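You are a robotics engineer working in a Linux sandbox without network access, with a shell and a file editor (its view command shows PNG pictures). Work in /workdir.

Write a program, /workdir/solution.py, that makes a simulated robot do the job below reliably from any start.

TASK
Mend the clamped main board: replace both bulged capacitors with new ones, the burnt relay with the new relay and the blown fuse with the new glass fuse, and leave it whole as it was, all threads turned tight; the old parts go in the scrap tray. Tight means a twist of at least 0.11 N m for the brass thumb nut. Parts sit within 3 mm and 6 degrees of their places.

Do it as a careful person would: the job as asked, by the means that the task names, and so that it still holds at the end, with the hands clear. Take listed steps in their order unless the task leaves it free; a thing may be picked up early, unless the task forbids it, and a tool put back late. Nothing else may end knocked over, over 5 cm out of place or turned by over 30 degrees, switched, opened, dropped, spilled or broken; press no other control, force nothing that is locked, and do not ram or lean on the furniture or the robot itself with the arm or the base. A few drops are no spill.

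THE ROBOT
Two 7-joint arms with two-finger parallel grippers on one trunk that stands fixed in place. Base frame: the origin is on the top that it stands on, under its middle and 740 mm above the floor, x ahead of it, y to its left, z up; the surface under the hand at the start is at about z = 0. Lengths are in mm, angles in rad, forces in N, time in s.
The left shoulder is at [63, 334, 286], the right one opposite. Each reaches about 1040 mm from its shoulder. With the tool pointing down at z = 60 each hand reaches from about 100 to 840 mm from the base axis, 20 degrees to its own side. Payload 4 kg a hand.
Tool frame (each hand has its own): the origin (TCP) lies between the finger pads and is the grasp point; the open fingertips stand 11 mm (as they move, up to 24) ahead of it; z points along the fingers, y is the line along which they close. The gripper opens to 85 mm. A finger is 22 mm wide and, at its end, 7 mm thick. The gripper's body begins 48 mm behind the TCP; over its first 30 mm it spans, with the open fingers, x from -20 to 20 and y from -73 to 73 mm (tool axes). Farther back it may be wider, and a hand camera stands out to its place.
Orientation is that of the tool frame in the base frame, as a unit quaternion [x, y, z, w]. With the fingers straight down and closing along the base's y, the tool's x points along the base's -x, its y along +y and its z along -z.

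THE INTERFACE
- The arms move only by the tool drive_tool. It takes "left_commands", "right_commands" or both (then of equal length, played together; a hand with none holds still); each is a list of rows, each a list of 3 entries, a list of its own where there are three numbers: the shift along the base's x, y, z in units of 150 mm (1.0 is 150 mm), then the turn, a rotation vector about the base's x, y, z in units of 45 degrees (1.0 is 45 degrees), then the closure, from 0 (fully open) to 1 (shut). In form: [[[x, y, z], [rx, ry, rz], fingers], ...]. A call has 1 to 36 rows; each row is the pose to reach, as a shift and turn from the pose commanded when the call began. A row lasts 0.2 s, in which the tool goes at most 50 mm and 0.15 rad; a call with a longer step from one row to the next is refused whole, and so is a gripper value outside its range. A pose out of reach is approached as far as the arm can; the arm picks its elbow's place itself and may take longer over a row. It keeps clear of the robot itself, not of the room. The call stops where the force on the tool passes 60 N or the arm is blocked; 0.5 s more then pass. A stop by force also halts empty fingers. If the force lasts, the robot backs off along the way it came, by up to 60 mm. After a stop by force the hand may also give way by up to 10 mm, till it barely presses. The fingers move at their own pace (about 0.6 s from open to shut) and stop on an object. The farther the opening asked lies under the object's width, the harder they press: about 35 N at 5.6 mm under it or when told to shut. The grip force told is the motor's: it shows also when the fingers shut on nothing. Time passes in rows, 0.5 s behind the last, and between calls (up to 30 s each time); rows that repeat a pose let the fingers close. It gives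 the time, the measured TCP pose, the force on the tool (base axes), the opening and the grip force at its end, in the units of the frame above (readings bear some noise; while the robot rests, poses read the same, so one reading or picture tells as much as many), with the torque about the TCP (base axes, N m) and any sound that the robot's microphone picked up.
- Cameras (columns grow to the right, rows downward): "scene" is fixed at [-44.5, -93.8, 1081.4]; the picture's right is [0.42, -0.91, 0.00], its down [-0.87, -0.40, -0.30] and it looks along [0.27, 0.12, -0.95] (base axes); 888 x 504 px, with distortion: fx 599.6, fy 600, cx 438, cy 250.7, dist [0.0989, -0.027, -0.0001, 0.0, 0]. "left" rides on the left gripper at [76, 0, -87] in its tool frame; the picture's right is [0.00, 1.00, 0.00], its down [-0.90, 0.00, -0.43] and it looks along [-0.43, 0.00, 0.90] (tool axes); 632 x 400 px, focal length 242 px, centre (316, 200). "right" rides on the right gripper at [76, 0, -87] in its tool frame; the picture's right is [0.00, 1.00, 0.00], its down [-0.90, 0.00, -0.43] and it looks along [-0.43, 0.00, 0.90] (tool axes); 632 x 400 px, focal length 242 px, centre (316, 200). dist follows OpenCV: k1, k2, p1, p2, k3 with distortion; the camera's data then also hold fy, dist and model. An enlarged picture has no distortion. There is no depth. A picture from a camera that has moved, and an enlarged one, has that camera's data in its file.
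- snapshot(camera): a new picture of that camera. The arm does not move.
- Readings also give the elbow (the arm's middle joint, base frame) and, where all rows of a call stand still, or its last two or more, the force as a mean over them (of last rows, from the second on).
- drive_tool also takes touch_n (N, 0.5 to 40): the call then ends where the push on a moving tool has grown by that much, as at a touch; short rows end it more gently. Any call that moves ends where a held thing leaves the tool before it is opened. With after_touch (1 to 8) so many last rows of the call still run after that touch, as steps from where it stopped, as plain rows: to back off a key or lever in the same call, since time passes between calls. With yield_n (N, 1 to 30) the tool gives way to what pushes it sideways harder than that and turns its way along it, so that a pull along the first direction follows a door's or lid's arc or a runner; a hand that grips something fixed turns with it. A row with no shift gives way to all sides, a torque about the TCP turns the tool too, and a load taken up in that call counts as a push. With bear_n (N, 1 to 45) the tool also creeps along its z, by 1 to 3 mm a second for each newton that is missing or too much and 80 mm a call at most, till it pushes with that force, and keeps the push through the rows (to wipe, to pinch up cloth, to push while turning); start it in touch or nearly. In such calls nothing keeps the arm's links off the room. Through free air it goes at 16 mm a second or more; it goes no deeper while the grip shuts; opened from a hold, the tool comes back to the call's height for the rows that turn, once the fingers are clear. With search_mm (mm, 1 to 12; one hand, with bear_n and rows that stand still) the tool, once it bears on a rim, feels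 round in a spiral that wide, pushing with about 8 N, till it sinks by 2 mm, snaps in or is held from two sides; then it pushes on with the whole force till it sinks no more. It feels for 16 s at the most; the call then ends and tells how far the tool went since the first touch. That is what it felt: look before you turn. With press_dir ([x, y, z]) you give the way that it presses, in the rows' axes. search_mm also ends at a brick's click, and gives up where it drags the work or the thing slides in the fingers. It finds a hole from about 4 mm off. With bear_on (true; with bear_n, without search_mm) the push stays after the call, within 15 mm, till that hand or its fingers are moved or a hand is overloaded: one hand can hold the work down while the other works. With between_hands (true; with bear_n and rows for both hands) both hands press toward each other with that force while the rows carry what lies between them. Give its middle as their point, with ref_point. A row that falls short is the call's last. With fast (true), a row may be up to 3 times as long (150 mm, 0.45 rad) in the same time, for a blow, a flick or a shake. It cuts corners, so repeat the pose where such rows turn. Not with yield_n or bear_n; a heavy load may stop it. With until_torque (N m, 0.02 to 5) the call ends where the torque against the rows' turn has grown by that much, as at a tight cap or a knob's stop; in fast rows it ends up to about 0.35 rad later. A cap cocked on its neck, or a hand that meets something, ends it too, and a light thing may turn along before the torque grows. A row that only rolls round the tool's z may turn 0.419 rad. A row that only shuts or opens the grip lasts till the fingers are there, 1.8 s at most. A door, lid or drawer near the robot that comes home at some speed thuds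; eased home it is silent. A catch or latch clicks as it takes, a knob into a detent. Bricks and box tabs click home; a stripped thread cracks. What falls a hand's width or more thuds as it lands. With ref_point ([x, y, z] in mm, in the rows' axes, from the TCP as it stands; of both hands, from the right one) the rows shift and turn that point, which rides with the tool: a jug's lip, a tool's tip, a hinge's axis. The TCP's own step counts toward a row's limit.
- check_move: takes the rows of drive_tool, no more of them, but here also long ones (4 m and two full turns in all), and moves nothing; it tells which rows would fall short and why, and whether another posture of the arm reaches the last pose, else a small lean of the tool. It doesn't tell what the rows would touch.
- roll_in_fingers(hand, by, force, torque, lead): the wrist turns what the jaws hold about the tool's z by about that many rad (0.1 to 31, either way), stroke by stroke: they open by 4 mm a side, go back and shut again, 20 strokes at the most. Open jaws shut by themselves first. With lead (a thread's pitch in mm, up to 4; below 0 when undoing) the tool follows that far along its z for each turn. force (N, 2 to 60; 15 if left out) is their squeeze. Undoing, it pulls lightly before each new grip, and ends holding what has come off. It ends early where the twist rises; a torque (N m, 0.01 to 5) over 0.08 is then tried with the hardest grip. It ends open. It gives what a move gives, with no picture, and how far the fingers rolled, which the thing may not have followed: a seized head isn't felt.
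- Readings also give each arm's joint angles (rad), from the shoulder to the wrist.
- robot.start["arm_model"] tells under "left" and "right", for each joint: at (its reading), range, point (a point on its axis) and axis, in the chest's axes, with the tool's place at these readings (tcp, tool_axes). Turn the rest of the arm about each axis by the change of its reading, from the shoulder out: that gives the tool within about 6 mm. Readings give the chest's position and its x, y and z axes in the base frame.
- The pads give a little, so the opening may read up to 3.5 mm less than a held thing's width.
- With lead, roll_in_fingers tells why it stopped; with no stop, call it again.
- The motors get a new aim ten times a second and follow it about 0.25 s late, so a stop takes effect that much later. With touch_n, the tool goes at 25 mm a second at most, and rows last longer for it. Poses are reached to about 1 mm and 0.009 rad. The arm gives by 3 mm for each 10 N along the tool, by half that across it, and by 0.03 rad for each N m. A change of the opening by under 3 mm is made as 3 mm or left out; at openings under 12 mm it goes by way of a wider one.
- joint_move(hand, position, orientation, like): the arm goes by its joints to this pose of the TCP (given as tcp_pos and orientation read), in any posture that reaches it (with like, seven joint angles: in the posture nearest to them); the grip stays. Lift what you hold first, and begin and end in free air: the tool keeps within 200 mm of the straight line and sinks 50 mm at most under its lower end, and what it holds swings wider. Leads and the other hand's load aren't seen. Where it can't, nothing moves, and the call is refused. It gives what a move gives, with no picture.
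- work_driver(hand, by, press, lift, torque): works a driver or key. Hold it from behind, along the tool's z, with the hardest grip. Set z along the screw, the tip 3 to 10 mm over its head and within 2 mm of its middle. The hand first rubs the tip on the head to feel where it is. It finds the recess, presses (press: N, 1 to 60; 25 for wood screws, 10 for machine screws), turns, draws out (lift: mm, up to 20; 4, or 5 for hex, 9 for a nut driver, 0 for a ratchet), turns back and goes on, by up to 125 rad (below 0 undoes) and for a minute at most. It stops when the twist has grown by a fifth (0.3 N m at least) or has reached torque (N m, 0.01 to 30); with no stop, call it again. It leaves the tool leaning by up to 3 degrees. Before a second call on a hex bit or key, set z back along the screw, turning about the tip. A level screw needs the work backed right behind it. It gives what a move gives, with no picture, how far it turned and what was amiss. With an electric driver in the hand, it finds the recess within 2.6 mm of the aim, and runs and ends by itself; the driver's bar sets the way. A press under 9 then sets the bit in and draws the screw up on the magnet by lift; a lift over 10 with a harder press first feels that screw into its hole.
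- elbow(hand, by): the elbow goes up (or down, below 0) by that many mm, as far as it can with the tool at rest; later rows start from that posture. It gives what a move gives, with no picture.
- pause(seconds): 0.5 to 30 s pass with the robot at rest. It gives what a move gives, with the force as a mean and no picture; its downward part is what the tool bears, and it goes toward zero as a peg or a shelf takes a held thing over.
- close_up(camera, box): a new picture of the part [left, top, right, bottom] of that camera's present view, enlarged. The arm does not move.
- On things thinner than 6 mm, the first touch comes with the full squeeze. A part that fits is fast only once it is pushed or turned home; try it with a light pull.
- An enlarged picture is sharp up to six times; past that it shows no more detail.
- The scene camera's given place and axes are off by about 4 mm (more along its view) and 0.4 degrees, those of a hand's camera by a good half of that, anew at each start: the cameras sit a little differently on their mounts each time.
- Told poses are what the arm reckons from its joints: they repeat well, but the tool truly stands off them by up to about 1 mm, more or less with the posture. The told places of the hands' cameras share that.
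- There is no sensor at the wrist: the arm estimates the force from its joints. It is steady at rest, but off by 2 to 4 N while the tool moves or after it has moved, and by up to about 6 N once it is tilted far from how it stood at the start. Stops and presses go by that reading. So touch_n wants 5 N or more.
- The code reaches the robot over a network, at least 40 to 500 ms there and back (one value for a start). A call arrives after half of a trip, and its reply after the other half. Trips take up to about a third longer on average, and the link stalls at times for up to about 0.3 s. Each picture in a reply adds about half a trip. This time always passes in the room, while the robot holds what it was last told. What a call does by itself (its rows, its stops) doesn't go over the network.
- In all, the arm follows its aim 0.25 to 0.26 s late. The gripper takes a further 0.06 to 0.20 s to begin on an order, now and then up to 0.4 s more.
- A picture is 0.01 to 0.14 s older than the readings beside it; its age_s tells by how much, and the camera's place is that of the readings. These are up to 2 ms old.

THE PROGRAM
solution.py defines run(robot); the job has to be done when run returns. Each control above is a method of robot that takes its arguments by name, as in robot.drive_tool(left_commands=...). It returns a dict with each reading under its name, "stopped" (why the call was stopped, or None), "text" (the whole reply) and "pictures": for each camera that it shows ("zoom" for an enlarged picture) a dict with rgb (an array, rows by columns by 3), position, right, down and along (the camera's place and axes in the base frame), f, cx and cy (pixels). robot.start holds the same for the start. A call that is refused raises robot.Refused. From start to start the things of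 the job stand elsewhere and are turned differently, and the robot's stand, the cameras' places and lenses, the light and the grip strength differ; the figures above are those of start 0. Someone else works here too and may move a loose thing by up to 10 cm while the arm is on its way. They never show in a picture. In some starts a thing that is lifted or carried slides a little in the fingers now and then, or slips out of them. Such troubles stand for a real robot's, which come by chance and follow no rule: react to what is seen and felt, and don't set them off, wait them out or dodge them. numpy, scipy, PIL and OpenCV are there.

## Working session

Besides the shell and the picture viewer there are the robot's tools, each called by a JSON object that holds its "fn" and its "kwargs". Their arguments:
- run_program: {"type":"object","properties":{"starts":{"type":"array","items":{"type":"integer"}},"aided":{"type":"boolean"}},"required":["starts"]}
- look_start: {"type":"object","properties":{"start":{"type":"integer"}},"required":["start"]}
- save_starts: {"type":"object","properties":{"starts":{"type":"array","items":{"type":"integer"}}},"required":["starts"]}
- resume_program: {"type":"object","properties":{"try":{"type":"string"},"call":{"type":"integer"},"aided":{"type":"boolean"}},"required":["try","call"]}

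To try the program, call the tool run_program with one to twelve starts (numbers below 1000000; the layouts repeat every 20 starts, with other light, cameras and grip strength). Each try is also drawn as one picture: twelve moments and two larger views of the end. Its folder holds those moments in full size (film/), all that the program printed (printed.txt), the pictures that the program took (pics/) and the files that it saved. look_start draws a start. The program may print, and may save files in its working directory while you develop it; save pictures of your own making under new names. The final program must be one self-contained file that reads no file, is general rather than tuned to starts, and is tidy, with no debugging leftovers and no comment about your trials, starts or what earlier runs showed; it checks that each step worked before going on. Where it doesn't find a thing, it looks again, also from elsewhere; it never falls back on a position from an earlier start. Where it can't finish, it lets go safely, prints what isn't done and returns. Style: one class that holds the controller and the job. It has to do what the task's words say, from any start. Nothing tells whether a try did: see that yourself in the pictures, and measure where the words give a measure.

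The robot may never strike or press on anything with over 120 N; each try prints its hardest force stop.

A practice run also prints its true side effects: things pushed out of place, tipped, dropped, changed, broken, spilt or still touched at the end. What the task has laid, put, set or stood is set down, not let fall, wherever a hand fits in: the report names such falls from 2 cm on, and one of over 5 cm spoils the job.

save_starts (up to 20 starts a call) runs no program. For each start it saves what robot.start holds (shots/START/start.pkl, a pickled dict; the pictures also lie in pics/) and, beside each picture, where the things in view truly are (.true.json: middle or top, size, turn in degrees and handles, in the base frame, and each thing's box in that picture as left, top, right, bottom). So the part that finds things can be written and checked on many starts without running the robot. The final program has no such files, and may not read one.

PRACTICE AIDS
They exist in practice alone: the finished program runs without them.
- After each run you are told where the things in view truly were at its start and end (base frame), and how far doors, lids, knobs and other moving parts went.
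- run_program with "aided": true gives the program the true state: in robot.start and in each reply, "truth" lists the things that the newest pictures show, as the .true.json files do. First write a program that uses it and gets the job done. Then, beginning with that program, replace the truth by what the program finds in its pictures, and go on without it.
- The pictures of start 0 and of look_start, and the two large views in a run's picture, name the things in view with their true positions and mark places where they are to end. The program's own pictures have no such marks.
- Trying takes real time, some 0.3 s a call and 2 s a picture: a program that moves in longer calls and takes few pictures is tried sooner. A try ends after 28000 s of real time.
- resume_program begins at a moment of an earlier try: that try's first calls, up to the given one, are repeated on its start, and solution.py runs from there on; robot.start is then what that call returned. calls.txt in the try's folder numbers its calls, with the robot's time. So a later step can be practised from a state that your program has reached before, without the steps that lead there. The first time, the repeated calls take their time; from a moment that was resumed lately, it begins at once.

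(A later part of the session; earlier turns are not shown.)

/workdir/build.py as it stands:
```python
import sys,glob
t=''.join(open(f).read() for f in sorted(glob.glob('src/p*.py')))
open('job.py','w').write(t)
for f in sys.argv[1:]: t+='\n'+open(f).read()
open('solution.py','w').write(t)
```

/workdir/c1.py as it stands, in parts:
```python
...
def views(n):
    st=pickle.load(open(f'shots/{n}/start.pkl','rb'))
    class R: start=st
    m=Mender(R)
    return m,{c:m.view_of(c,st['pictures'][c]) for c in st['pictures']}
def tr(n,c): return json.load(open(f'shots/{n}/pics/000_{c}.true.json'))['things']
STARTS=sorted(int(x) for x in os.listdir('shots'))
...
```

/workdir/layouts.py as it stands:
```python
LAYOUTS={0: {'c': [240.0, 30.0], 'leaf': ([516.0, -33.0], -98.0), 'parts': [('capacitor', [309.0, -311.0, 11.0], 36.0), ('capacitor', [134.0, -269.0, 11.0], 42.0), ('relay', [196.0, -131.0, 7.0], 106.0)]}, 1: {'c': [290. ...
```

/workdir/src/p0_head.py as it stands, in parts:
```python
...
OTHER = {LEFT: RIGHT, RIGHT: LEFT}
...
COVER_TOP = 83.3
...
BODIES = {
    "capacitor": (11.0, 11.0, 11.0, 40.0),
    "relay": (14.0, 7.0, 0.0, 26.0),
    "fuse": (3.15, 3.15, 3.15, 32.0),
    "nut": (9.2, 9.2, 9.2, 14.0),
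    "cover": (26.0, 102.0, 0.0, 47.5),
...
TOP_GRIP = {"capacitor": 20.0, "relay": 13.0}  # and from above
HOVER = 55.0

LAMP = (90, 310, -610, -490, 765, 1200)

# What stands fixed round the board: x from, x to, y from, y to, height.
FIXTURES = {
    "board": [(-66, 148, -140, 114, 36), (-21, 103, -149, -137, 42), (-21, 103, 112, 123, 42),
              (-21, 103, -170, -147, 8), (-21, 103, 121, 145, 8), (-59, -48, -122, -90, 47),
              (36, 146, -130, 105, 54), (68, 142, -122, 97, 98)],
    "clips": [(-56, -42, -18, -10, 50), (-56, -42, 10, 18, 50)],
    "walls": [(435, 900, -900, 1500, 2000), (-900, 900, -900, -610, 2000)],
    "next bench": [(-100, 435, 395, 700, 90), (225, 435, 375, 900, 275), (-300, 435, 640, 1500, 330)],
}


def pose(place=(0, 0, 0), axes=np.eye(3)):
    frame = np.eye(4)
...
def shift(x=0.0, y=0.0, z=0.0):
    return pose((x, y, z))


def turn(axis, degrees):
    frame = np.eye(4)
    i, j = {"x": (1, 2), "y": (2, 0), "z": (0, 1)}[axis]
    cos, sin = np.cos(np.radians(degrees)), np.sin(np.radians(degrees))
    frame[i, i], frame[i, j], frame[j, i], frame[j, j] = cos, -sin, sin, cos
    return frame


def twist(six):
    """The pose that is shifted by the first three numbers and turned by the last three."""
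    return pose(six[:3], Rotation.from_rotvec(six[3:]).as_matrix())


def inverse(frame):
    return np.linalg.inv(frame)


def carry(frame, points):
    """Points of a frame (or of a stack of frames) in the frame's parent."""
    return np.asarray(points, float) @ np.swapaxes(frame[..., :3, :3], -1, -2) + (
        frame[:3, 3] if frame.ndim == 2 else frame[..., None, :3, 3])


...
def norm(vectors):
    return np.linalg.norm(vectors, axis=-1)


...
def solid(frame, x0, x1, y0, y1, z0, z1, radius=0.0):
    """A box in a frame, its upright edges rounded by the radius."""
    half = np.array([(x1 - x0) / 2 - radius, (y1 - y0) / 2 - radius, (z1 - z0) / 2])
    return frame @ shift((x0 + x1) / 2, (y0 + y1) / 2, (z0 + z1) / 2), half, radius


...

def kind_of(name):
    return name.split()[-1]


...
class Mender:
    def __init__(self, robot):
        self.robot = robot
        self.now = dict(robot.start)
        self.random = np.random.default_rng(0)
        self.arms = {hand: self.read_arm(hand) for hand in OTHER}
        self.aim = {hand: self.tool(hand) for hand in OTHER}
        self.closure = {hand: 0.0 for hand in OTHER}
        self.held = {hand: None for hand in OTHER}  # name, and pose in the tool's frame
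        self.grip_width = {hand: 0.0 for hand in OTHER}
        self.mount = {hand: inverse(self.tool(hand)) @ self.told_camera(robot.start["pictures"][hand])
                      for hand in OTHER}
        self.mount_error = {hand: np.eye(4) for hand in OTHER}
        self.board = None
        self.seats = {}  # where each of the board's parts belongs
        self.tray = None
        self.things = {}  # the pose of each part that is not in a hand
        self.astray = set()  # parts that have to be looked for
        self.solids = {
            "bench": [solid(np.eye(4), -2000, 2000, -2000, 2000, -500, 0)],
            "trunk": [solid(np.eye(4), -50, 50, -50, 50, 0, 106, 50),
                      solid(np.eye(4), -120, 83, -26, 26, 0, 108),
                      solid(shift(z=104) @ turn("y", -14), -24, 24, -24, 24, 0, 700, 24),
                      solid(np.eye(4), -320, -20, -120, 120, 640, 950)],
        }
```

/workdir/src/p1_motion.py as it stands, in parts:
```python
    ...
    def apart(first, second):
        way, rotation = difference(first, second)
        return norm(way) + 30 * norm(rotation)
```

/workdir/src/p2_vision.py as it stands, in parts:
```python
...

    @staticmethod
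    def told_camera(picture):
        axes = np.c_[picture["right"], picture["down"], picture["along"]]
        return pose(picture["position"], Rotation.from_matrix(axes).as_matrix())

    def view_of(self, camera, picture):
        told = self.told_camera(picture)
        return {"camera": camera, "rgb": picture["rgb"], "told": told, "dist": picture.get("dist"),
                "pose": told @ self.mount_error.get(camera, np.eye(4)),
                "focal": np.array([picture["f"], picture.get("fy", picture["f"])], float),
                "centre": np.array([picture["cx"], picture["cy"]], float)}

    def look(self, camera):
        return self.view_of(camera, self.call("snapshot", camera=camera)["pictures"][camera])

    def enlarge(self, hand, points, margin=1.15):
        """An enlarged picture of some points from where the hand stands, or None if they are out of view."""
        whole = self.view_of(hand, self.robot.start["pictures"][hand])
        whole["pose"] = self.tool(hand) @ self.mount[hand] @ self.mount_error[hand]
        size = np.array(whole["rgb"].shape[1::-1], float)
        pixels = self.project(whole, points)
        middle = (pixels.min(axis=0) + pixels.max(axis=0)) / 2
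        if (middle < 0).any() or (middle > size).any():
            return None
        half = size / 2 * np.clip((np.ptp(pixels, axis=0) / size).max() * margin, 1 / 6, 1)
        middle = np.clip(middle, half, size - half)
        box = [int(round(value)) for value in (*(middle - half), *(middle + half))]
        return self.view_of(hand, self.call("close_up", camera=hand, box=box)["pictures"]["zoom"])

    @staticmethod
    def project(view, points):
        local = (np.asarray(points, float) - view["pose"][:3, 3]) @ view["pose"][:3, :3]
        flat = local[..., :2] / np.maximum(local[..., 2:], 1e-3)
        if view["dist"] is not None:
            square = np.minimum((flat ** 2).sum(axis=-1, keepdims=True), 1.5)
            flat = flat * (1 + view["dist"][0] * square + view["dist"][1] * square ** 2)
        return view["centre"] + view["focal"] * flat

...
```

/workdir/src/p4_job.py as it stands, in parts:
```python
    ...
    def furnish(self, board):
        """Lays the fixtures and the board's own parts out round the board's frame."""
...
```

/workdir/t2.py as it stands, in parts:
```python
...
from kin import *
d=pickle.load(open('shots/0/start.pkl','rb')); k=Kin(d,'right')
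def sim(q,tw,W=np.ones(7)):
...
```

```bash
cd /workdir && python3 - <<'E'
import re
p='src/p0_head.py'; t=open(p).read()
t=t.replace('''HOVER = 55.0
''','''HOVER = 55.0
DOT_PITCH = 7.0  # of the 6 x 21 dots on the cover

# Each colour's hue among log(red / green) and log(blue / green), and the saturations where it begins and is full.
COLOURS = {"board": (-43, 0.08, 0.25), "foam": (17, 0.1, 0.2), "tray": (-1, 0.35, 0.6),
           "capacitor": (110, 0.16, 0.34), "relay": (-74, 0.35, 0.7), "nut": (-76, 0.12, 0.34)}

# Patterns seen from above: colour, height, then x from, x to, y from, y to and weight of each patch.
PATTERNS = {
    "board": [("board", 36, [(-85, 168, -132, 132, -1), (-65, 148, -112, 112, 1), (-30, 30, -104, 104, 0)]),
              ("board", 83, [(-45, 45, -100, 100, 1), (-26, 26, -100, 100, -2)]),
              ("nut", 95, [(-8, 8, 81, 97, 10), (-8, 8, -97, -81, 10)])],
    "tray": [("tray", 28, [(-90, 90, -75, 75, -1), (-75, 75, -60, 60, 1)])],
    "foam": [("foam", 20, [(-124, 124, -42, 42, -1), (-109, 109, -27, 27, 1)])],
}
''')
t=t.replace('''def kind_of(name):''','''def sample(image, pixels):
    """An image's values at a grid of pixels; zero outside."""
    pixels = np.clip(pixels, -9, 9000).astype(np.float32)
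    return cv2.remap(image, pixels[..., 0], pixels[..., 1], cv2.INTER_LINEAR)


def blur(image, radius):
    return cv2.GaussianBlur(image, (0, 0), radius)


def lattice(xs, ys, z=0.0):
    return np.stack(np.broadcast_arrays(np.asarray(xs, float)[:, None], ys, z), axis=-1)


def kind_of(name):''')
t=t.replace('''        self.board = None
''','''        self.cast = {camera: self.colour_cast(picture) for camera, picture in robot.start["pictures"].items()}
        self.board = None
''')
open(p,'w').write(t)
p='src/p2_vision.py'; t=open(p).read()
t=t.replace('''    def view_of(self, camera, picture):
        told = self.told_camera(picture)
        return {"camera": camera, "rgb": picture["rgb"], "told": told, "dist": picture.get("dist"),
''','''    @staticmethod
    def tones_of(rgb):
        """log(red / green), log(blue / green) and log(green) of each pixel."""
        red, green, blue = np.log(blur(rgb.astype(np.float32), 0.8) + 6).transpose(2, 0, 1)
        return np.dstack([red - green, blue - green, green])

    def colour_cast(self, picture):
        tones = self.tones_of(picture["rgb"])
        grey = (norm(tones[..., :2]) < 0.25) & (tones[..., 2] > 4) & (tones[..., 2] < 5.4)
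        return np.float32([*np.median(tones[grey, :2], axis=0), 0])

    def view_of(self, camera, picture):
        told = self.told_camera(picture)
        return {"camera": camera, "rgb": picture["rgb"], "tones": self.tones_of(picture["rgb"]) - self.cast[camera],
                "told": told, "dist": picture.get("dist"),
''')
t+='''
    @staticmethod
    def coloured(tones, colour):
        """How far, from 0 to 1, some tones show a colour."""
        hue, faint, full = COLOURS[colour]
        along, across = np.moveaxis(tones[..., :2] @ turn("z", hue)[:2, :2].astype(np.float32), -1, 0)
        return np.clip((along - 1.8 * np.maximum(np.abs(across) - 0.03, 0) - faint) / (full - faint), 0, 1)

    def find_pattern(self, name, views, around, reach, step=4.0):
        """Frames near a point at which a pattern shows in the views, with their scores, the best first."""
        offsets = np.arange(-reach - 170, reach + 170, step)
        spots, local = lattice(around[0] + offsets, around[1] + offsets), np.arange(-220, 220.1, step)
        plans = [np.max([sample(self.coloured(view["tones"], colour), self.project(view, spots + [0, 0, height]))
                         for view in views], axis=0) for colour, height, _ in PATTERNS[name]]
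        found = []
        for heading in range(0, 360, 5):
            x, y, _ = np.moveaxis(carry(turn("z", -heading), lattice(local, local)), -1, 0)
            scores, most = 0, 0
            for plan, (_, _, patches) in zip(plans, PATTERNS[name]):
                kernel = np.zeros(x.shape, np.float32)
                for x0, x1, y0, y1, weight in patches:
                    kernel[(x > x0) & (x < x1) & (y > y0) & (y < y1)] = weight
                scores = scores + cv2.filter2D(plan, -1, kernel, borderType=cv2.BORDER_CONSTANT)
                most += kernel[kernel > 0].sum()
            scores[norm(spots[..., :2] - around[:2]) > reach] = -most
            best = np.unravel_index(scores.argmax(), scores.shape)
            found.append((scores[best] / most, shift(*spots[best]) @ turn("z", heading)))
        return sorted(found, key=lambda each: -each[0])
'''
open(p,'w').write(t)
E
python3 build.py && cat > c2.py <<'E'
from c1 import *
import time
for n in STARTS:
    m,V=views(n); allt=[t for c in V for t in tr(n,c)]; C=np.array([t for t in allt if t['name']=='shield cover'][0]['centre'])*[1,1,0]
    t0=time.time(); out=[]
    for k,off,around,reach in (('board',(0,0,0),(350,0),500),('tray',(130,250,0),C+(100,200,0),250),('foam',(39.5,-262.5,0),C+(50,-250,0),250)):
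        f=m.find_pattern(k,list(V.values()),np.array(around),reach); s,F=f[0]
        a=np.degrees(np.arctan2(F[1,0],F[0,0])); a=a if k=='board' else (a+90)%180-90
        alt=[x for x,G in f if m.apart(F,G)>60]
        out.append(f'{k} {s:.2f}/{alt[0] if alt else 0:.2f} {(F[:2,3]-C[:2]-off[:2]).round()} {a:.0f}')
    print(n,*out,f'{time.time()-t0:.1f}s',sep=' | ')
E
OMP_NUM_THREADS=1 python3 c2.py
```

```text
0 | board 0.72/0.44 [12.  0.] 0 | tray 0.80/0.80 [ 6. -2.] -5 | foam 0.86/0.86 [6. 0.] 0 | 13.5s
1 | board 0.75/0.42 [2. 8.] 0 | tray 0.83/0.82 [-2. -2.] 0 | foam 0.83/0.83 [-2.  8.] 0 | 13.3s
2 | board 0.66/0.39 [2. 6.] 0 | tray 0.83/0.83 [-2.  2.] 5 | foam 0.77/0.77 [-2.  4.] -5 | 13.4s
3 | board 0.52/0.40 [0. 2.] 0 | tray 0.85/0.84 [-2. -2.] 0 | foam 0.68/0.68 [6. 0.] -5 | 13.0s
4 | board 0.76/0.47 [0. 0.] 0 | tray 0.84/0.84 [ -2. -10.] -5 | foam 0.76/0.76 [-2.  0.] 0 | 12.8s
5 | board 0.62/0.41 [2. 8.] 0 | tray 0.87/0.87 [ 2. -6.] 5 | foam 0.63/0.63 [-6. 24.] 0 | 13.0s
6 | board 0.58/0.35 [2. 6.] 0 | tray 0.84/0.83 [-18.  -2.] 90 | foam 0.65/0.65 [-2.  0.] -5 | 13.1s
7 | board 0.63/0.43 [2. 6.] 0 | tray 0.82/0.81 [-18.  -6.] 90 | foam 0.73/0.73 [2. 8.] 5 | 13.1s
8 | board 0.55/0.41 [0. 0.] 0 | tray 0.83/0.82 [14. -6.] 90 | foam 0.63/0.63 [-6. 20.] 0 | 13.1s
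9 | board 0.56/0.35 [-2. 12.] 0 | tray 0.83/0.83 [-18.  -2.] 90 | foam 0.75/0.75 [-6.  8.] -5 | 13.2s
10 | board 0.38/0.37 [4. 4.] 0 | tray 0.83/0.83 [14. -6.] 90 | foam 0.68/0.68 [-2.  8.] -5 | 12.9s
11 | board 0.61/0.34 [ 0. -2.] 0 | tray 0.84/0.84 [ 2. -2.] 5 | foam 0.74/0.74 [-2.  4.] 5 | 11.2s
12 | board 0.48/0.39 [ 2. 10.] 0 | tray 0.83/0.83 [ 2. 10.] 0 | foam 0.68/0.68 [-2. 12.] -5 | 10.8s
13 | board 0.51/0.38 [ 4. 16.] 0 | tray 0.87/0.87 [  2. -10.] 5 | foam 0.65/0.65 [-2. 16.] -10 | 11.8s
14 | board 0.69/0.39 [2. 0.] 0 | tray 0.82/0.82 [2. 2.] 0 | foam 0.85/0.85 [-2.  4.] 0 | 12.4s
15 | board 0.68/0.37 [-2.  0.] 0 | tray 0.82/0.82 [14. -6.] 90 | foam 0.83/0.83 [-6.  4.] 0 | 13.1s
16 | board 0.62/0.43 [0. 0.] 0 | tray 0.84/0.84 [ -2. -10.] -5 | foam 0.69/0.69 [-6. 12.] 5 | 12.7s
17 | board 0.71/0.41 [-6.  2.] 0 | tray 0.83/0.82 [-22. -10.] 90 | foam 0.85/0.85 [-6.  4.] 0 | 12.6s
18 | board 0.69/0.41 [-6.  4.] 0 | tray 0.84/0.82 [-18.  -6.] 90 | foam 0.76/0.76 [-10.   8.] 0 | 12.9s
19 | board 0.70/0.39 [ 2. 10.] 0 | tray 0.81/0.81 [2. 6.] 5 | foam 0.74/0.74 [-2.  4.] 5 | 12.9s
20 | board 0.74/0.42 [0. 4.] 0 | tray 0.83/0.82 [-2.  2.] 0 | foam 0.75/0.75 [-2.  0.] 0 | 12.8s
21 | board 0.54/0.31 [-2. 12.] 0 | tray 0.81/0.81 [-18.  -2.] -85 | foam 0.68/0.68 [2. 0.] 0 | 12.8s
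22 | board 0.68/0.37 [-2.  2.] 0 | tray 0.84/0.84 [14. -2.] 90 | foam 0.83/0.83 [-6.  0.] 0 | 11.6s
23 | board 0.61/0.42 [-12.  -2.] 0 | tray 0.82/0.82 [-10. -10.] 5 | foam 0.66/0.66 [-10.  -4.] 0 | 12.1s
24 | board 0.48/0.42 [0. 8.] 0 | tray 0.86/0.86 [ 2. -6.] 5 | foam 0.66/0.66 [-6. 24.] 0 | 12.8s
25 | board 0.60/0.40 [2. 4.] 0 | tray 0.84/0.82 [-2.  2.] 0 | foam 0.62/0.62 [-2. 24.] 5 | 12.7s
26 | board 0.66/0.37 [2. 2.] 0 | tray 0.82/0.81 [-22. -10.] 90 | foam 0.81/0.81 [2. 4.] 0 | 12.0s
27 | board 0.65/0.38 [-6.  2.] 0 | tray 0.81/0.80 [ 14. -10.] 90 | foam 0.78/0.78 [-10.   0.] 0 | 10.1s
28 | board 0.71/0.43 [0. 0.] 0 | tray 0.82/0.82 [ -2. -18.] -5 | foam 0.68/0.68 [-2.  0.] 0 | 10.3s
29 | board 0.67/0.38 [2. 0.] 0 | tray 0.82/0.82 [-2. -2.] 5 | foam 0.79/0.79 [-2.  4.] 0 | 10.8s
32 | board 0.51/0.40 [2. 6.] 0 | tray 0.79/0.79 [-14.  -2.] -85 | foam 0.62/0.62 [30. 16.] -5 | 11.7s
35 | board 0.73/0.38 [-2.  8.] 0 | tray 0.86/0.86 [-2. -6.] -5 | foam 0.78/0.78 [-2.  8.] 0 | 10.9s
38 | board 0.62/0.40 [-6.  4.] 0 | tray 0.83/0.82 [ 14. -10.] 90 | foam 0.80/0.80 [-10.   4.] 0 | 11.6s
40 | board 0.49/0.39 [0. 8.] 0 | tray 0.85/0.84 [-2.  2.] 0 | foam 0.67/0.67 [-6. 24.] 0 | 12.3s
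41 | board 0.54/0.33 [2. 8.] 0 | tray 0.81/0.81 [-18.  -2.] -85 | foam 0.66/0.66 [-2.  4.] 0 | 9.7s
42 | board 0.71/0.43 [-2. -6.] 0 | tray 0.82/0.82 [ -2. -14.] -5 | foam 0.80/0.80 [-6.  0.] 0 | 9.8s
1000 | board 0.70/0.42 [ 0. 20.] 0 | tray 0.83/0.82 [-14.   2.] 90 | foam 0.70/0.70 [-2. 24.] 5 | 10.0s
1001 | board 0.59/0.38 [-2.  4.] 0 | tray 0.84/0.83 [-22.  -2.] 90 | foam 0.67/0.67 [-2.  4.] -5 | 10.6s
50012 | board 0.65/0.38 [-6.  6.] 0 | tray 0.86/0.86 [-6. -6.] 5 | foam 0.78/0.78 [-10.   8.] 0 | 13.0s
50015 | board 0.71/0.41 [-2.  8.] 0 | tray 0.83/0.82 [18. -6.] 90 | foam 0.81/0.81 [-2.  8.] 0 | 12.4s
```

```bash
cd /workdir && python3 - <<'E'
p='src/p0_head.py'; t=open(p).read()
a=t.index('# Patterns seen from above'); b=t.index('LAMP =')
t=t[:a]+'''# The board seen from above: colour, height, then x from, x to, y from, y to and weight of each patch.
BOARD_PATTERN = [
    ("board", 36, [(-85, 168, -132, 132, -1), (-65, 148, -112, 112, 1), (-30, 30, -104, 104, 0)]),
    ("board", 83, [(-45, 45, -100, 100, 1), (-26, 26, -100, 100, -2)]),
    ("nut", 95, [(-8, 8, 81, 97, 10), (-8, 8, -97, -81, 10)]),
]

'''+t[b:]
open(p,'w').write(t)
p='src/p2_vision.py'; t=open(p).read()
t=t[:t.index('    def find_pattern')]
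t+='''    # ---------------------------------------------------------------- the board and the cameras

    def board_guesses(self, views, step=5.0):
        """Frames at which the views show the board's pattern, the likeliest first."""
        spots = lattice(np.arange(-100, 950, step), np.arange(-800, 800, step))
        local = lattice(np.arange(-220, 221, step), np.arange(-220, 221, step))
        plans = [np.max([sample(self.coloured(view["tones"], colour), self.project(view, spots + [0, 0, height]))
                         for view in views], axis=0) for colour, height, _ in BOARD_PATTERN]
        found = []
        for heading in range(0, 360, 10):
            x, y, _ = np.moveaxis(carry(turn("z", -heading), local), -1, 0)
            scores = 0
            for plan, (_, _, patches) in zip(plans, BOARD_PATTERN):
                kernel = np.zeros(x.shape, np.float32)
                for x0, x1, y0, y1, weight in patches:
                    kernel[(x > x0) & (x < x1) & (y > y0) & (y < y1)] = weight
                scores = scores + cv2.filter2D(plan, -1, kernel, borderType=cv2.BORDER_CONSTANT)
            best = np.unravel_index(scores.argmax(), scores.shape)
            found.append((scores[best], shift(*spots[best]) @ turn("z", heading)))
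        guesses = []
        for _, frame in sorted(found, key=lambda each: -each[0]):
            if all(norm(frame[:3, 3] - other[:3, 3]) > 60 for other in guesses):
                guesses.append(frame)
        return guesses

    def dark_spots(self, view, top, step=0.4):
        """Small dark spots in the plane of a frame, in that frame."""
        xs, ys = np.arange(-100, 100, step), np.arange(-140, 140, step)
        grey = sample(view["tones"][..., 2] + 10, self.project(view, carry(top, lattice(xs, ys))))
        depth = blur(cv2.morphologyEx(grey, cv2.MORPH_BLACKHAT, np.ones((13, 13))), 2)
        sharp = blur(grey, 5) - blur(grey, 2)
        rows, columns = np.nonzero((sharp == cv2.dilate(sharp, np.ones((9, 9)))) & (sharp > 0.06) & (depth > 0.2))
        near = np.arange(-5, 6)
        spots = []
        for row, column in zip(rows, columns):
            weights = np.maximum(sharp[row - 5:row + 6, column - 5:column + 6] - 0.3 * sharp[row, column], 0)
            if weights.shape == (11, 11):
                offset = np.array([near @ weights.sum(axis=1), near @ weights.sum(axis=0)]) / weights.sum()
                spots.append((xs[row], ys[column]) + step * offset)
        return np.reshape(spots, (-1, 2))

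    @staticmethod
    def grow_grid(spots, seed):
        """The spots that form a square grid with the seed, and their places in it."""
        around = spots[np.argsort(norm(spots - seed))[1:5]] - seed
        if np.abs(norm(around) / DOT_PITCH - 1).max() > 0.3 or norm(around.sum(axis=0)) > 1.5:
            return spots[:0], spots[:0]
        across = around[np.argmax(around[:, 0])]
        along = around[np.argmax(around @ (-across[1], across[0]))]
        places = (spots - seed) @ np.linalg.pinv([across, along])
        for reach in (1, 2, 4, 7, 12, 21):
            fits = (norm(places - places.round()) < 0.16) & (np.abs(places).max(axis=1) < reach + 0.5)
            mapping = cv2.findHomography(spots[fits], places[fits].round())[0] if fits.sum() > 6 else None
            if mapping is None:
                return spots[:0], spots[:0]
            places = cv2.perspectiveTransform(spots[None], mapping)[0]
        fits = norm(places - places.round()) < 0.09
        return spots[fits], places[fits].round()

    def read_dots(self, view, cover):
        """The dots of a cover that lies about there: their points on it and their pixels; None if too few show."""
        height = BODIES["cover"][3]
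        top = cover @ shift(z=height)
        spots = self.dark_spots(view, top) if view else ()
        if len(spots) < 30:
            return None
        spots, places = max((self.grow_grid(spots, seed) for seed in spots[np.argsort(norm(spots))[:150:3]]),
                            key=lambda grid: len(grid[0]))
        best = (29, None, None)
        for places in (places, places @ [[0, 1], [-1, 0]]):
            for corner in product(range(-21, 2), repeat=2):
                points = (places - corner - (2.5, 10)) * DOT_PITCH
                inside = (np.abs(points) < (3 * DOT_PITCH, 10.5 * DOT_PITCH)).all(axis=1)
                if inside.sum() > best[0]:
                    points = points * np.sign((points * spots)[inside].sum())
                    score = inside.sum() - norm((points - spots)[inside]).mean() / 500
                    best = max(best, (score, points[inside], spots[inside]), key=lambda each: each[0])
        _, points, spots = best
        if points is None:
            return None
        return np.c_[points, np.full(len(points), height)], self.project(view, carry(top, np.c_[spots, 0 * spots[:, 0]]))

    def calibrate(self, hand, sightings, cover):
        """Finds how the camera sits on its mount from (view, dots) of the cover, and returns the cover's frame."""
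        spread = np.r_[[2.0] * 3, [0.004] * 3, 50, 50, 1, np.tile([0.35] * 3 + [0.0008] * 3, len(sightings))]

        def parts(values):
            values = values * spread
            return twist(values[:6]), cover @ twist([*values[6:8], 0, 0, 0, values[8]]), values[9:].reshape(-1, 6)

        def errors(values):
            mount_error, frame, wobbles = parts(values)
            misses = [(self.project({**view, "pose": view["told"] @ twist(wobble) @ mount_error}, carry(frame, points))
                       - pixels).ravel() for (view, (points, pixels)), wobble in zip(sightings, wobbles)]
            return np.concatenate([*misses, values])

        self.mount_error[hand], frame, _ = parts(least_squares(errors, np.zeros(len(spread))).x)
        return frame
'''
open(p,'w').write(t)
E
python3 build.py && cat > vw.py <<'E'
import pickle,cv2,numpy as np,glob,json,os
from job import *
np.set_printoptions(precision=2,suppress=True,linewidth=200)
def mender(folder):
    class R: start=pickle.load(open('shots/0/start.pkl','rb'))
    m=Mender(R)
    for c in m.cast:
        m.cast[c]=m.colour_cast({'rgb':cv2.imread(f'{folder}/pics/000_{c}.png')[...,::-1]}) if os.path.exists(f'{folder}/pics/000_{c}.png') else m.cast[c]*0
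    return m
def load(n,m=None):
    n=n[:-4] if n.endswith(('.png','.pkl')) else n
    m=m or mender(os.path.dirname(n))
    d=pickle.load(open(n+'.pkl','rb')); d['rgb']=cv2.imread(n+'.png')[...,::-1].copy(); d['name']=n; d['tones']=m.tones_of(d['rgb'])-m.cast[d['camera']]; return d
def plane(v,F,u0,u1,w0,w1,res,step=10,gain=1):
    U,W=np.meshgrid(np.arange(u0,u1,res),np.arange(w0,w1,res)); uv=Mender.project(v,carry(F,np.stack([U,W,0*U],-1))).astype(np.float32)
    im=cv2.remap(v['rgb'],uv[...,0],uv[...,1],1); im=np.clip(im.astype(float)*gain,0,255).astype(np.uint8); o=im.copy()
    for k in range(-(-u0//step)*step,u1,step): c=int((k-u0)/res); cv2.line(o,(c,0),(c,9999),(0,255,255),1); cv2.putText(im,str(k),(c,10),0,.33,(255,255,0))
    for k in range(-(-w0//step)*step,w1,step): c=int((k-w0)/res); cv2.line(o,(0,c),(9999,c),(0,255,255),1); cv2.putText(im,str(k),(0,c),0,.33,(255,255,0))
    return cv2.addWeighted(im,.8,o,.2,0)
def grid(ims,cols,out='v/a.png',scale=1):
    h=max(i.shape[0] for i in ims); w=max(i.shape[1] for i in ims); o=np.zeros((-(-len(ims)//cols)*h,cols*w,3),np.uint8)
    for k,i in enumerate(ims): o[k//cols*h:k//cols*h+i.shape[0],k%cols*w:k%cols*w+i.shape[1]]=i
    if scale!=1: o=cv2.resize(o,None,fx=scale,fy=scale,interpolation=cv2.INTER_AREA)
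    cv2.imwrite(out,o[...,::-1])
def dots(im,px,col=(0,255,0),r=1):
    for u in np.reshape(px,(-1,2)): cv2.circle(im,(int(u[0]*16),int(u[1]*16)),r*16,col,-1,cv2.LINE_AA,4)
    return im
E
cat > c3.py <<'E'
from vw import *
import time,job
rng=np.random.default_rng(0)
for f in sorted(glob.glob('runs/011*')):
    m=mender(f)
    for h in OTHER:
        V=[load(x,m) for x in sorted(glob.glob(f+f'/v*cal_{h}.png'))]
        if not V: continue
        B=V[0]['board']; cov=B@shift(z=COVER_TOP-47.5); G=cov@shift(*rng.uniform(-20,20,2))@turn('z',rng.uniform(-10,10))
        t0=time.time(); S=[(v,m.read_dots(v,G)) for v in V]; n=[d and len(d[0]) for v,d in S]; S=[s for s in S if s[1]]
        F=m.calibrate(h,S,G); e=m.mount_error[h]
        res=[]
        for v,(P,px) in S:
            ok,r,t=cv2.solvePnP(P,px,np.array([[v['focal'][0],0,v['centre'][0]],[0,v['focal'][1],v['centre'][1]],[0,0,1]]),None,flags=cv2.SOLVEPNP_IPPE)
            X=twist(np.r_[t.ravel(),r.ravel()]); W=v['told']@e@X
            rms=norm(m.project({**v,'pose':np.eye(4)},carry(X,P))-px).std()
            res.append(f"{carry(W,(0,0,47.5))-carry(B,(0,0,83.3))} {rms:.2f}")
        print(f[-3:],h,n,'board',(F[:2,3]-B[:2,3]),f'{np.degrees(F[1,0]):.2f}','mount',e[:3,3],np.degrees(Rotation.from_matrix(e[:3,:3]).as_rotvec()),f'{time.time()-t0:.1f}s'); print('      ',*res)
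E
OMP_NUM_THREADS=1 python3 c3.py
```

```text
102 right [126, 126, 126] board [ 1.06 -0.06] -0.03 mount [ 1.31  1.88 -7.7 ] [ 0.06 -0.02 -0.03] 1.1s
       [ 0.87 -0.03 -0.25] 0.06 [1.15 0.02 0.37] 0.10 [ 1.08 -0.17  0.59] 0.09
106 left [126, 126, 126] board [ 1.31 -1.34] -0.25 mount [ -2.     2.69 -12.55] [-0.07  0.09  0.05] 1.0s
       [ 1.18 -1.41 -0.11] 0.30 [ 1.41 -1.34  0.52] 0.10 [ 1.37 -1.38  0.44] 0.08
106 right [126, 126, 126] board [ 0.95 -0.65] 0.04 mount [ 1.87 -0.08 -9.91] [-0.13 -0.07 -0.06] 0.9s
       [ 1.05 -0.66  0.12] 0.08 [ 0.89 -0.63  0.4 ] 0.09 [ 0.77 -0.67  0.43] 0.09
107 left [126, 126, 126] board [-0.52 -0.43] 0.13 mount [ 0.7   0.68 -8.82] [0.07 0.16 0.07] 0.9s
       [-0.56 -0.43 -0.19] 0.07 [-0.51 -0.36  0.49] 0.09 [-0.49 -0.49  0.47] 0.11
107 right [126, 126, 126] board [-1.26 -0.57] -0.04 mount [  1.18   3.46 -13.09] [0.07 0.09 0.03] 0.8s
       [-1.17 -0.64 -0.13] 0.07 [-1.31 -0.52  0.13] 0.10 [-1.36 -0.55  0.41] 0.09
109 right [126, 126, 126] board [0.1  1.17] -0.06 mount [  1.14   3.8  -10.05] [ 0.    0.   -0.01] 1.0s
       [ 0.29  1.48 -0.22] 0.07 [0.1  0.98 0.33] 0.10 [-0.15  1.06  0.38] 0.10
113 left [126, 126, 126] board [0.72 1.19] 0.12 mount [  1.31   1.29 -10.65] [-0.02  0.01 -0.01] 1.0s
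       [ 0.86  1.31 -0.07] 0.08 [0.69 1.14 0.47] 0.09 [0.5  1.09 0.28] 0.09
113 right [126, 126, 126] board [-0.06  1.04] 0.01 mount [  2.27   0.64 -12.81] [0.04 0.15 0.04] 1.0s
       [ 0.08  1.18 -0.03] 0.06 [-0.08  1.02  0.37] 0.09 [-0.25  0.96  0.19] 0.09
116 left [126, 126, 126] board [ 0.21 -0.54] -0.08 mount [-0.04  3.82 -6.67] [-0.13  0.05  0.02] 0.9s
       [ 0.19 -0.41 -0.  ] 0.09 [ 0.19 -0.6   0.46] 0.11 [ 0.14 -0.55  0.35] 0.10
116 right [126, 126, 123] board [ 0.72 -0.29] -0.24 mount [ 1.83  2.   -9.8 ] [ 0.1   0.02 -0.01] 0.9s
       [ 0.4  -0.34 -0.12] 0.08 [ 0.82 -0.14  0.36] 0.09 [ 0.87 -0.42  0.3 ] 0.08
```

```bash
cd /workdir && cat > c4.py <<'E'
from vw import *
D=[]
for f in sorted(glob.glob('runs/011*')):
    m=mender(f)
    for x in sorted(glob.glob(f+'/v*cal_*.png')+glob.glob(f+'/v*glance_cover.png')):
        v=load(x,m); G=v['board']@shift(z=COVER_TOP-47.5); d=m.read_dots(v,G)
        if d is None: print('none',x); continue
        def err(p): 
            P=d[0]*[p[6],1,1]; return (m.project(v,carry(G@twist(p[:6]),P))-d[1]).ravel()
        r=least_squares(err,np.r_[np.zeros(6),1]); T=G@twist(r.x[:6]); c=carry(T,(0,0,47.5)); eye=v['pose'][:3,3]
        D.append((r.x[6],(eye[2]-83.3)/(eye[2]-c[2]),np.sqrt((r.fun**2).mean()),len(d[0])))
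D=np.array(D); np.set_printoptions(precision=4); print(D.mean(0),D.std(0),7*D[:,1].mean(), D[:,3].min())
E
OMP_NUM_THREADS=1 python3 c4.py
```

```text
[  1.0036   0.9492   0.0825 123.5556] [0.0008 0.0095 0.0155 9.8077] 6.644100819451966 74.0
```

```bash
cd /workdir && sed -i 's/^DOT_PITCH = 7.0 .*/DOT_PITCH = np.array([6.667, 6.643])  # of the 6 x 21 dots on the cover/' src/p0_head.py && python3 - <<'E'
p='src/p2_vision.py'; t=open(p).read()
t=t.replace("np.abs(norm(around) / DOT_PITCH - 1)","np.abs(norm(around / DOT_PITCH) - 1)").replace("< (3 * DOT_PITCH, 10.5 * DOT_PITCH))","< DOT_PITCH * (3, 10.5))")
open(p,'w').write(t)
E
python3 build.py; OMP_NUM_THREADS=1 python3 c3.py; python3 - <<'E'
from vw import *
ims=[]
for f in ['runs/011_start107','runs/011_start113','runs/011_start116']:
    ims+=[cv2.imread(f'{f}/pics/000_{c}.png')[...,::-1] for c in('scene','right')]
ims=[cv2.resize(i,(632,400)) for i in ims]+[cv2.imread(x)[...,::-1] for x in sorted(glob.glob('runs/011_start1[01][3679]/v*survey.png'))[:6]]
grid(ims,3,scale=.9)
E
```

```text
102 right [126, 126, 126] board [ 1.03 -0.09] -0.03 mount [ 1.25 -0.16  2.5 ] [ 0.07 -0.02 -0.03] 0.9s
       [ 0.81 -0.02 -0.06] 0.06 [ 1.18 -0.05  0.01] 0.04 [ 1.1  -0.18  0.21] 0.05
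106 left [126, 126, 126] board [ 1.25 -1.28] -0.24 mount [-1.86  0.8  -2.11] [-0.01  0.08  0.03] 0.6s
       [ 1.17 -1.14 -0.03] 0.07 [ 1.34 -1.28  0.1 ] 0.05 [ 1.28 -1.39  0.11] 0.05
106 right [126, 126, 126] board [ 0.93 -0.63] 0.03 mount [ 1.67 -1.98  0.41] [-0.11 -0.05 -0.05] 0.5s
       [ 1.02 -0.58  0.22] 0.07 [ 0.93 -0.65  0.05] 0.04 [ 0.81 -0.65  0.02] 0.05
107 left [126, 126, 126] board [-0.55 -0.43] 0.13 mount [ 0.73 -1.34  1.41] [0.08 0.14 0.06] 0.6s
       [-0.6  -0.42 -0.  ] 0.06 [-0.51 -0.39  0.14] 0.04 [-0.54 -0.46  0.1 ] 0.05
107 right [126, 126, 126] board [-1.24 -0.56] -0.05 mount [ 1.03  1.32 -2.64] [0.08 0.11 0.04] 0.5s
       [-1.18 -0.57 -0.01] 0.07 [-1.24 -0.56 -0.22] 0.04 [-1.29 -0.52  0.01] 0.05
109 right [126, 126, 126] board [0.09 1.15] -0.06 mount [1.14 1.67 0.26] [ 0.01  0.   -0.01] 0.6s
       [ 0.22  1.47 -0.02] 0.07 [ 0.16  0.92 -0.04] 0.04 [-0.1   1.07  0.01] 0.05
113 left [126, 126, 126] board [0.68 1.18] 0.11 mount [ 1.22 -0.72 -0.29] [-0.    0.03  0.  ] 0.8s
       [0.82 1.33 0.06] 0.07 [0.7 1.1 0.1] 0.05 [ 0.52  1.11 -0.08] 0.05
113 right [126, 126, 126] board [-0.04  1.03] 0.01 mount [ 2.2  -1.32 -2.37] [0.05 0.15 0.04] 0.9s
       [0.04 1.17 0.18] 0.06 [-0.    0.99 -0.02] 0.04 [-0.17  0.96 -0.18] 0.05
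116 left [126, 126, 126] board [ 0.2  -0.52] -0.07 mount [0.02 1.68 3.5 ] [-0.12  0.03  0.01] 0.8s
       [ 0.16 -0.45  0.12] 0.07 [ 0.24 -0.6   0.08] 0.04 [ 0.19 -0.49 -0.02] 0.05
116 right [126, 126, 123] board [ 0.68 -0.29] -0.24 mount [ 1.63 -0.    0.51] [ 0.11  0.04 -0.  ] 0.7s
       [ 0.38 -0.29 -0.02] 0.07 [ 0.82 -0.18  0.02] 0.04 [ 0.87 -0.38 -0.07] 0.05
```

View /workdir/v/a.png

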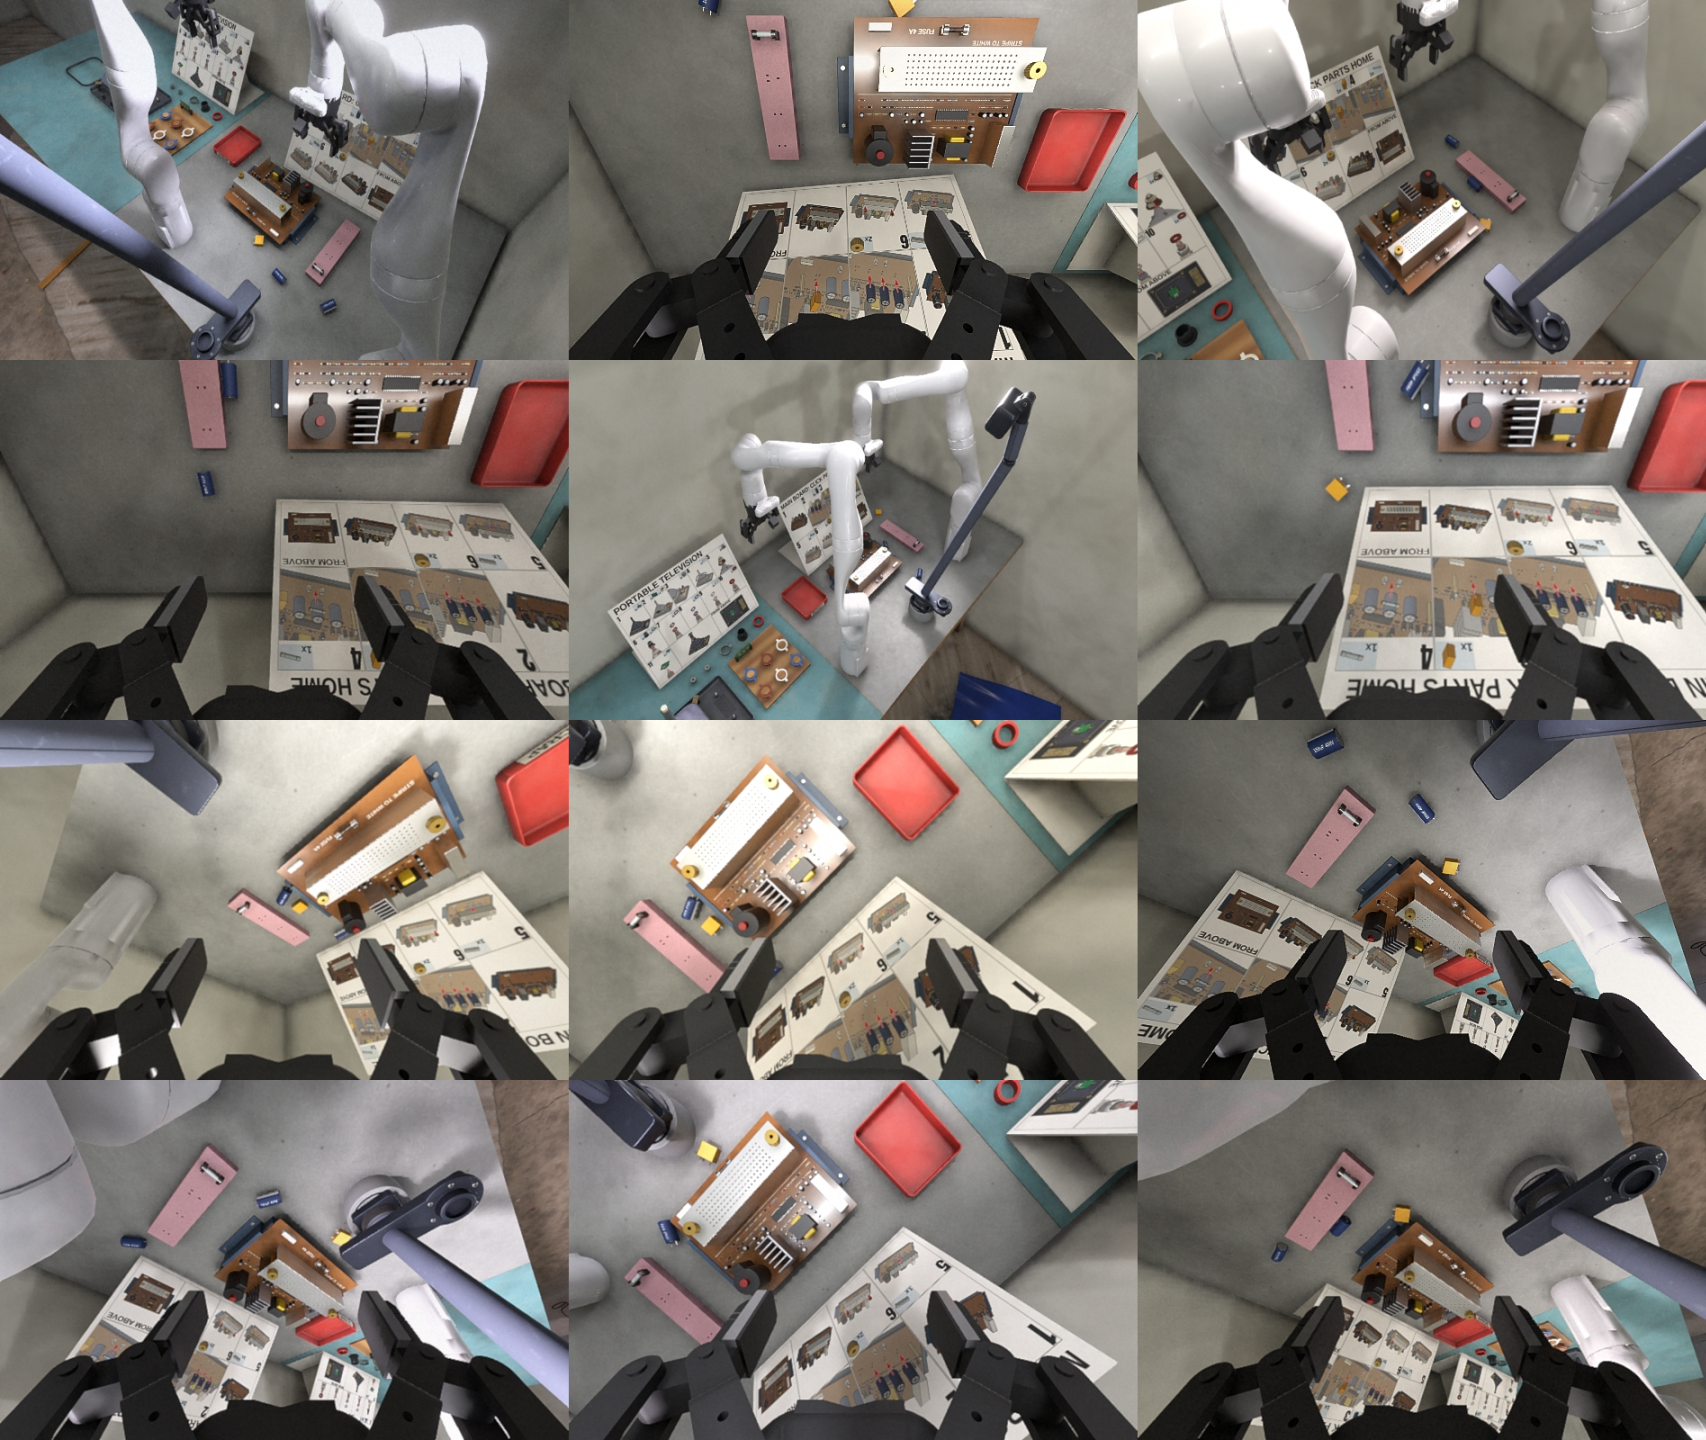

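```bash
cd /workdir && python3 - <<'E'
p='src/p2_vision.py'; t=open(p).read()
t+='''
    def place_leaflet(self, views):
        """Finds the leaflet that leans behind the board by its bright outline, and makes it an obstacle."""
        half, length, lean = LEAFLET
        rim = [((0, y, z), (0, 0, inward)) for y in np.linspace(10 - half, half - 10, 24)
               for z, inward in ((0, 1), (length, -1))]
        rim += [((0, side * half, z), (0, -side, 0)) for z in np.linspace(10, length - 10, 18) for side in (1, -1)]
        points, inward = np.array(rim).swapaxes(0, 1)
        best = np.array([215.0, 0.0, 0.0])
        for band, steps, counts in ((9, (8, 10, 3), (11, 22, 8)), (5, (2, 2.5, 0.7), (6, 6, 6))):
            tries = best + np.array(list(product(*(np.arange(-count, count + 1) for count in counts)))) * steps
            feet = np.array([self.board @ shift(x, y) @ turn("z", heading) for x, y, heading in tries])
            scores = 0
            for view in views:
                bright = blur(view["tones"][..., 2], band / 7)
                inner, outer = (sample(bright, self.project(view, carry(feet @ turn("y", lean), points + step * inward)))
                                for step in (band, -band))
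                scores += np.where(np.minimum(inner, outer) > 3.9, np.clip(inner - outer, -0.1, 0.25), 0).sum(axis=1)
            best, foot = tries[scores.argmax()], feet[scores.argmax()]
        self.solids["leaflet"] = [solid(foot @ turn("y", lean), -2, 8, -half - 3, half + 3, 0, length + 3),
                                  solid(foot, 0, 193, -half - 3, half + 3, 0, 4),
                                  solid(foot, 60, 193, -half - 3, half + 3, 0, 110)]
'''
open(p,'w').write(t)
p='src/p0_head.py'; t=open(p).read()
t=t.replace("LAMP =","LEAFLET = (210.0, 298.0, 27.0)  # half its width, the length of its face and how far that leans back\nLAMP =")
open(p,'w').write(t)
E
python3 build.py; cat > c2.py <<'E'
from c1 import *
import time
from layouts import LAYOUTS
for n in STARTS:
    m,V=views(n); allt=[t for c in V for t in tr(n,c)]; C=np.array([t for t in allt if t['name']=='shield cover'][0]['centre'])*[1,1,0]
    t0=time.time(); G=m.board_guesses(list(V.values())); m.furnish(G[0]); t1=time.time(); m.place_leaflet(list(V.values()))
    (lc,ly)=LAYOUTS[n%20]['leaf']; F=shift(*lc)@turn('z',ly+90)@shift(x=-96.5)
    E=m.solids['leaflet'][1][0]@shift(-96.5,0,-2); d=inverse(F)@E
    print(n,(G[0][:2,3]-C[:2]),round(np.degrees(np.arctan2(G[0][1,0],G[0][0,0]))),'| leaf',d[:2,3].round(),f'{np.degrees(d[1,0]):.1f}',f'{t1-t0:.1f} {time.time()-t1:.1f}s')
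E
OMP_NUM_THREADS=1 python3 c2.py
```

```text
0 [10.  0.] 0 | leaf [ 1. -3.] -0.3 3.0 4.4s
1 [0. 5.] 0 | leaf [1. 0.] 0.3 3.1 4.7s
2 [0. 5.] 0 | leaf [-0.  1.] 0.1 2.1 3.1s
3 [0. 0.] 0 | leaf [0. 1.] -0.4 2.2 2.8s
4 [0. 0.] 0 | leaf [ 1. -0.] -0.1 2.1 2.7s
5 [0. 5.] 0 | leaf [ 6. -0.] -0.3 2.7 2.6s
6 [0. 5.] 0 | leaf [6. 1.] -0.7 2.2 2.8s
7 [ 5. 10.] 0 | leaf [6. 4.] -0.7 2.0 3.6s
8 [0. 0.] 0 | leaf [ 3. -4.] 0.3 2.2 3.9s
9 [ 0. 10.] 0 | leaf [0. 2.] 0.0 2.8 3.2s
10 [170. 470.] 180 | leaf [-219.  299.] -16.8 2.0 2.4s
11 [ 0. -5.] 0 | leaf [15. -4.] -0.4 2.0 2.7s
12 [ 0. 10.] 0 | leaf [12.  0.] -0.0 2.1 3.0s
13 [ 5. 15.] 0 | leaf [ 3. -6.] 1.0 2.1 2.9s
14 [0. 0.] 0 | leaf [ 4. -2.] 0.4 2.1 2.7s
15 [-5.  0.] 0 | leaf [1. 1.] -0.7 2.1 2.9s
16 [-5.  0.] 0 | leaf [ 0. -2.] -0.3 2.1 3.0s
17 [-5.  0.] 0 | leaf [-2.  5.] -0.7 2.2 3.1s
18 [-10.   0.] 0 | leaf [ 2. -1.] -1.0 2.1 2.8s
19 [5. 5.] 0 | leaf [-2.  4.] -0.4 2.1 2.9s
20 [0. 0.] 0 | leaf [ 3. -0.] -0.3 2.0 2.8s
21 [ 0. 10.] 0 | leaf [ 7. -2.] 0.3 2.1 2.8s
22 [-5.  0.] 0 | leaf [ 0. -2.] -0.4 2.2 2.9s
23 [-10.   0.] 0 | leaf [-2.  1.] 0.3 2.1 3.0s
24 [0. 5.] 0 | leaf [ 3. -0.] -0.1 2.2 3.0s
25 [0. 5.] 0 | leaf [10. -0.] -1.0 2.2 3.0s
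26 [ 0. -5.] 0 | leaf [6. 1.] 0.7 2.1 3.0s
27 [-10.   0.] 0 | leaf [ 1. -0.] -1.4 2.5 4.7s
28 [0. 0.] 0 | leaf [2. 1.] 0.3 2.4 3.1s
29 [0. 0.] 0 | leaf [2. 0.] 0.0 2.8 4.0s
32 [5. 5.] 0 | leaf [11.  0.] 0.7 2.2 2.8s
35 [0. 5.] 0 | leaf [3. 3.] 0.0 2.1 2.7s
38 [-5.  5.] 0 | leaf [ 5. -1.] -1.7 2.3 3.9s
40 [0. 5.] 0 | leaf [ 3. -0.] -0.3 2.2 2.9s
41 [ 0. 10.] 0 | leaf [8. 3.] 1.0 2.7 3.8s
42 [ 0. -5.] 0 | leaf [ 1. -4.] 0.1 2.8 3.7s
1000 [ 0. 15.] 0 | leaf [ 5. -2.] 0.4 2.8 3.5s
1001 [ 0. -5.] 0 | leaf [ 5. -2.] 1.0 2.6 3.7s
50012 [-5.  5.] 0 | leaf [2. 7.] -2.1 2.2 2.8s
50015 [0. 5.] 0 | leaf [13.  4.] -2.1 2.2 3.7s
```

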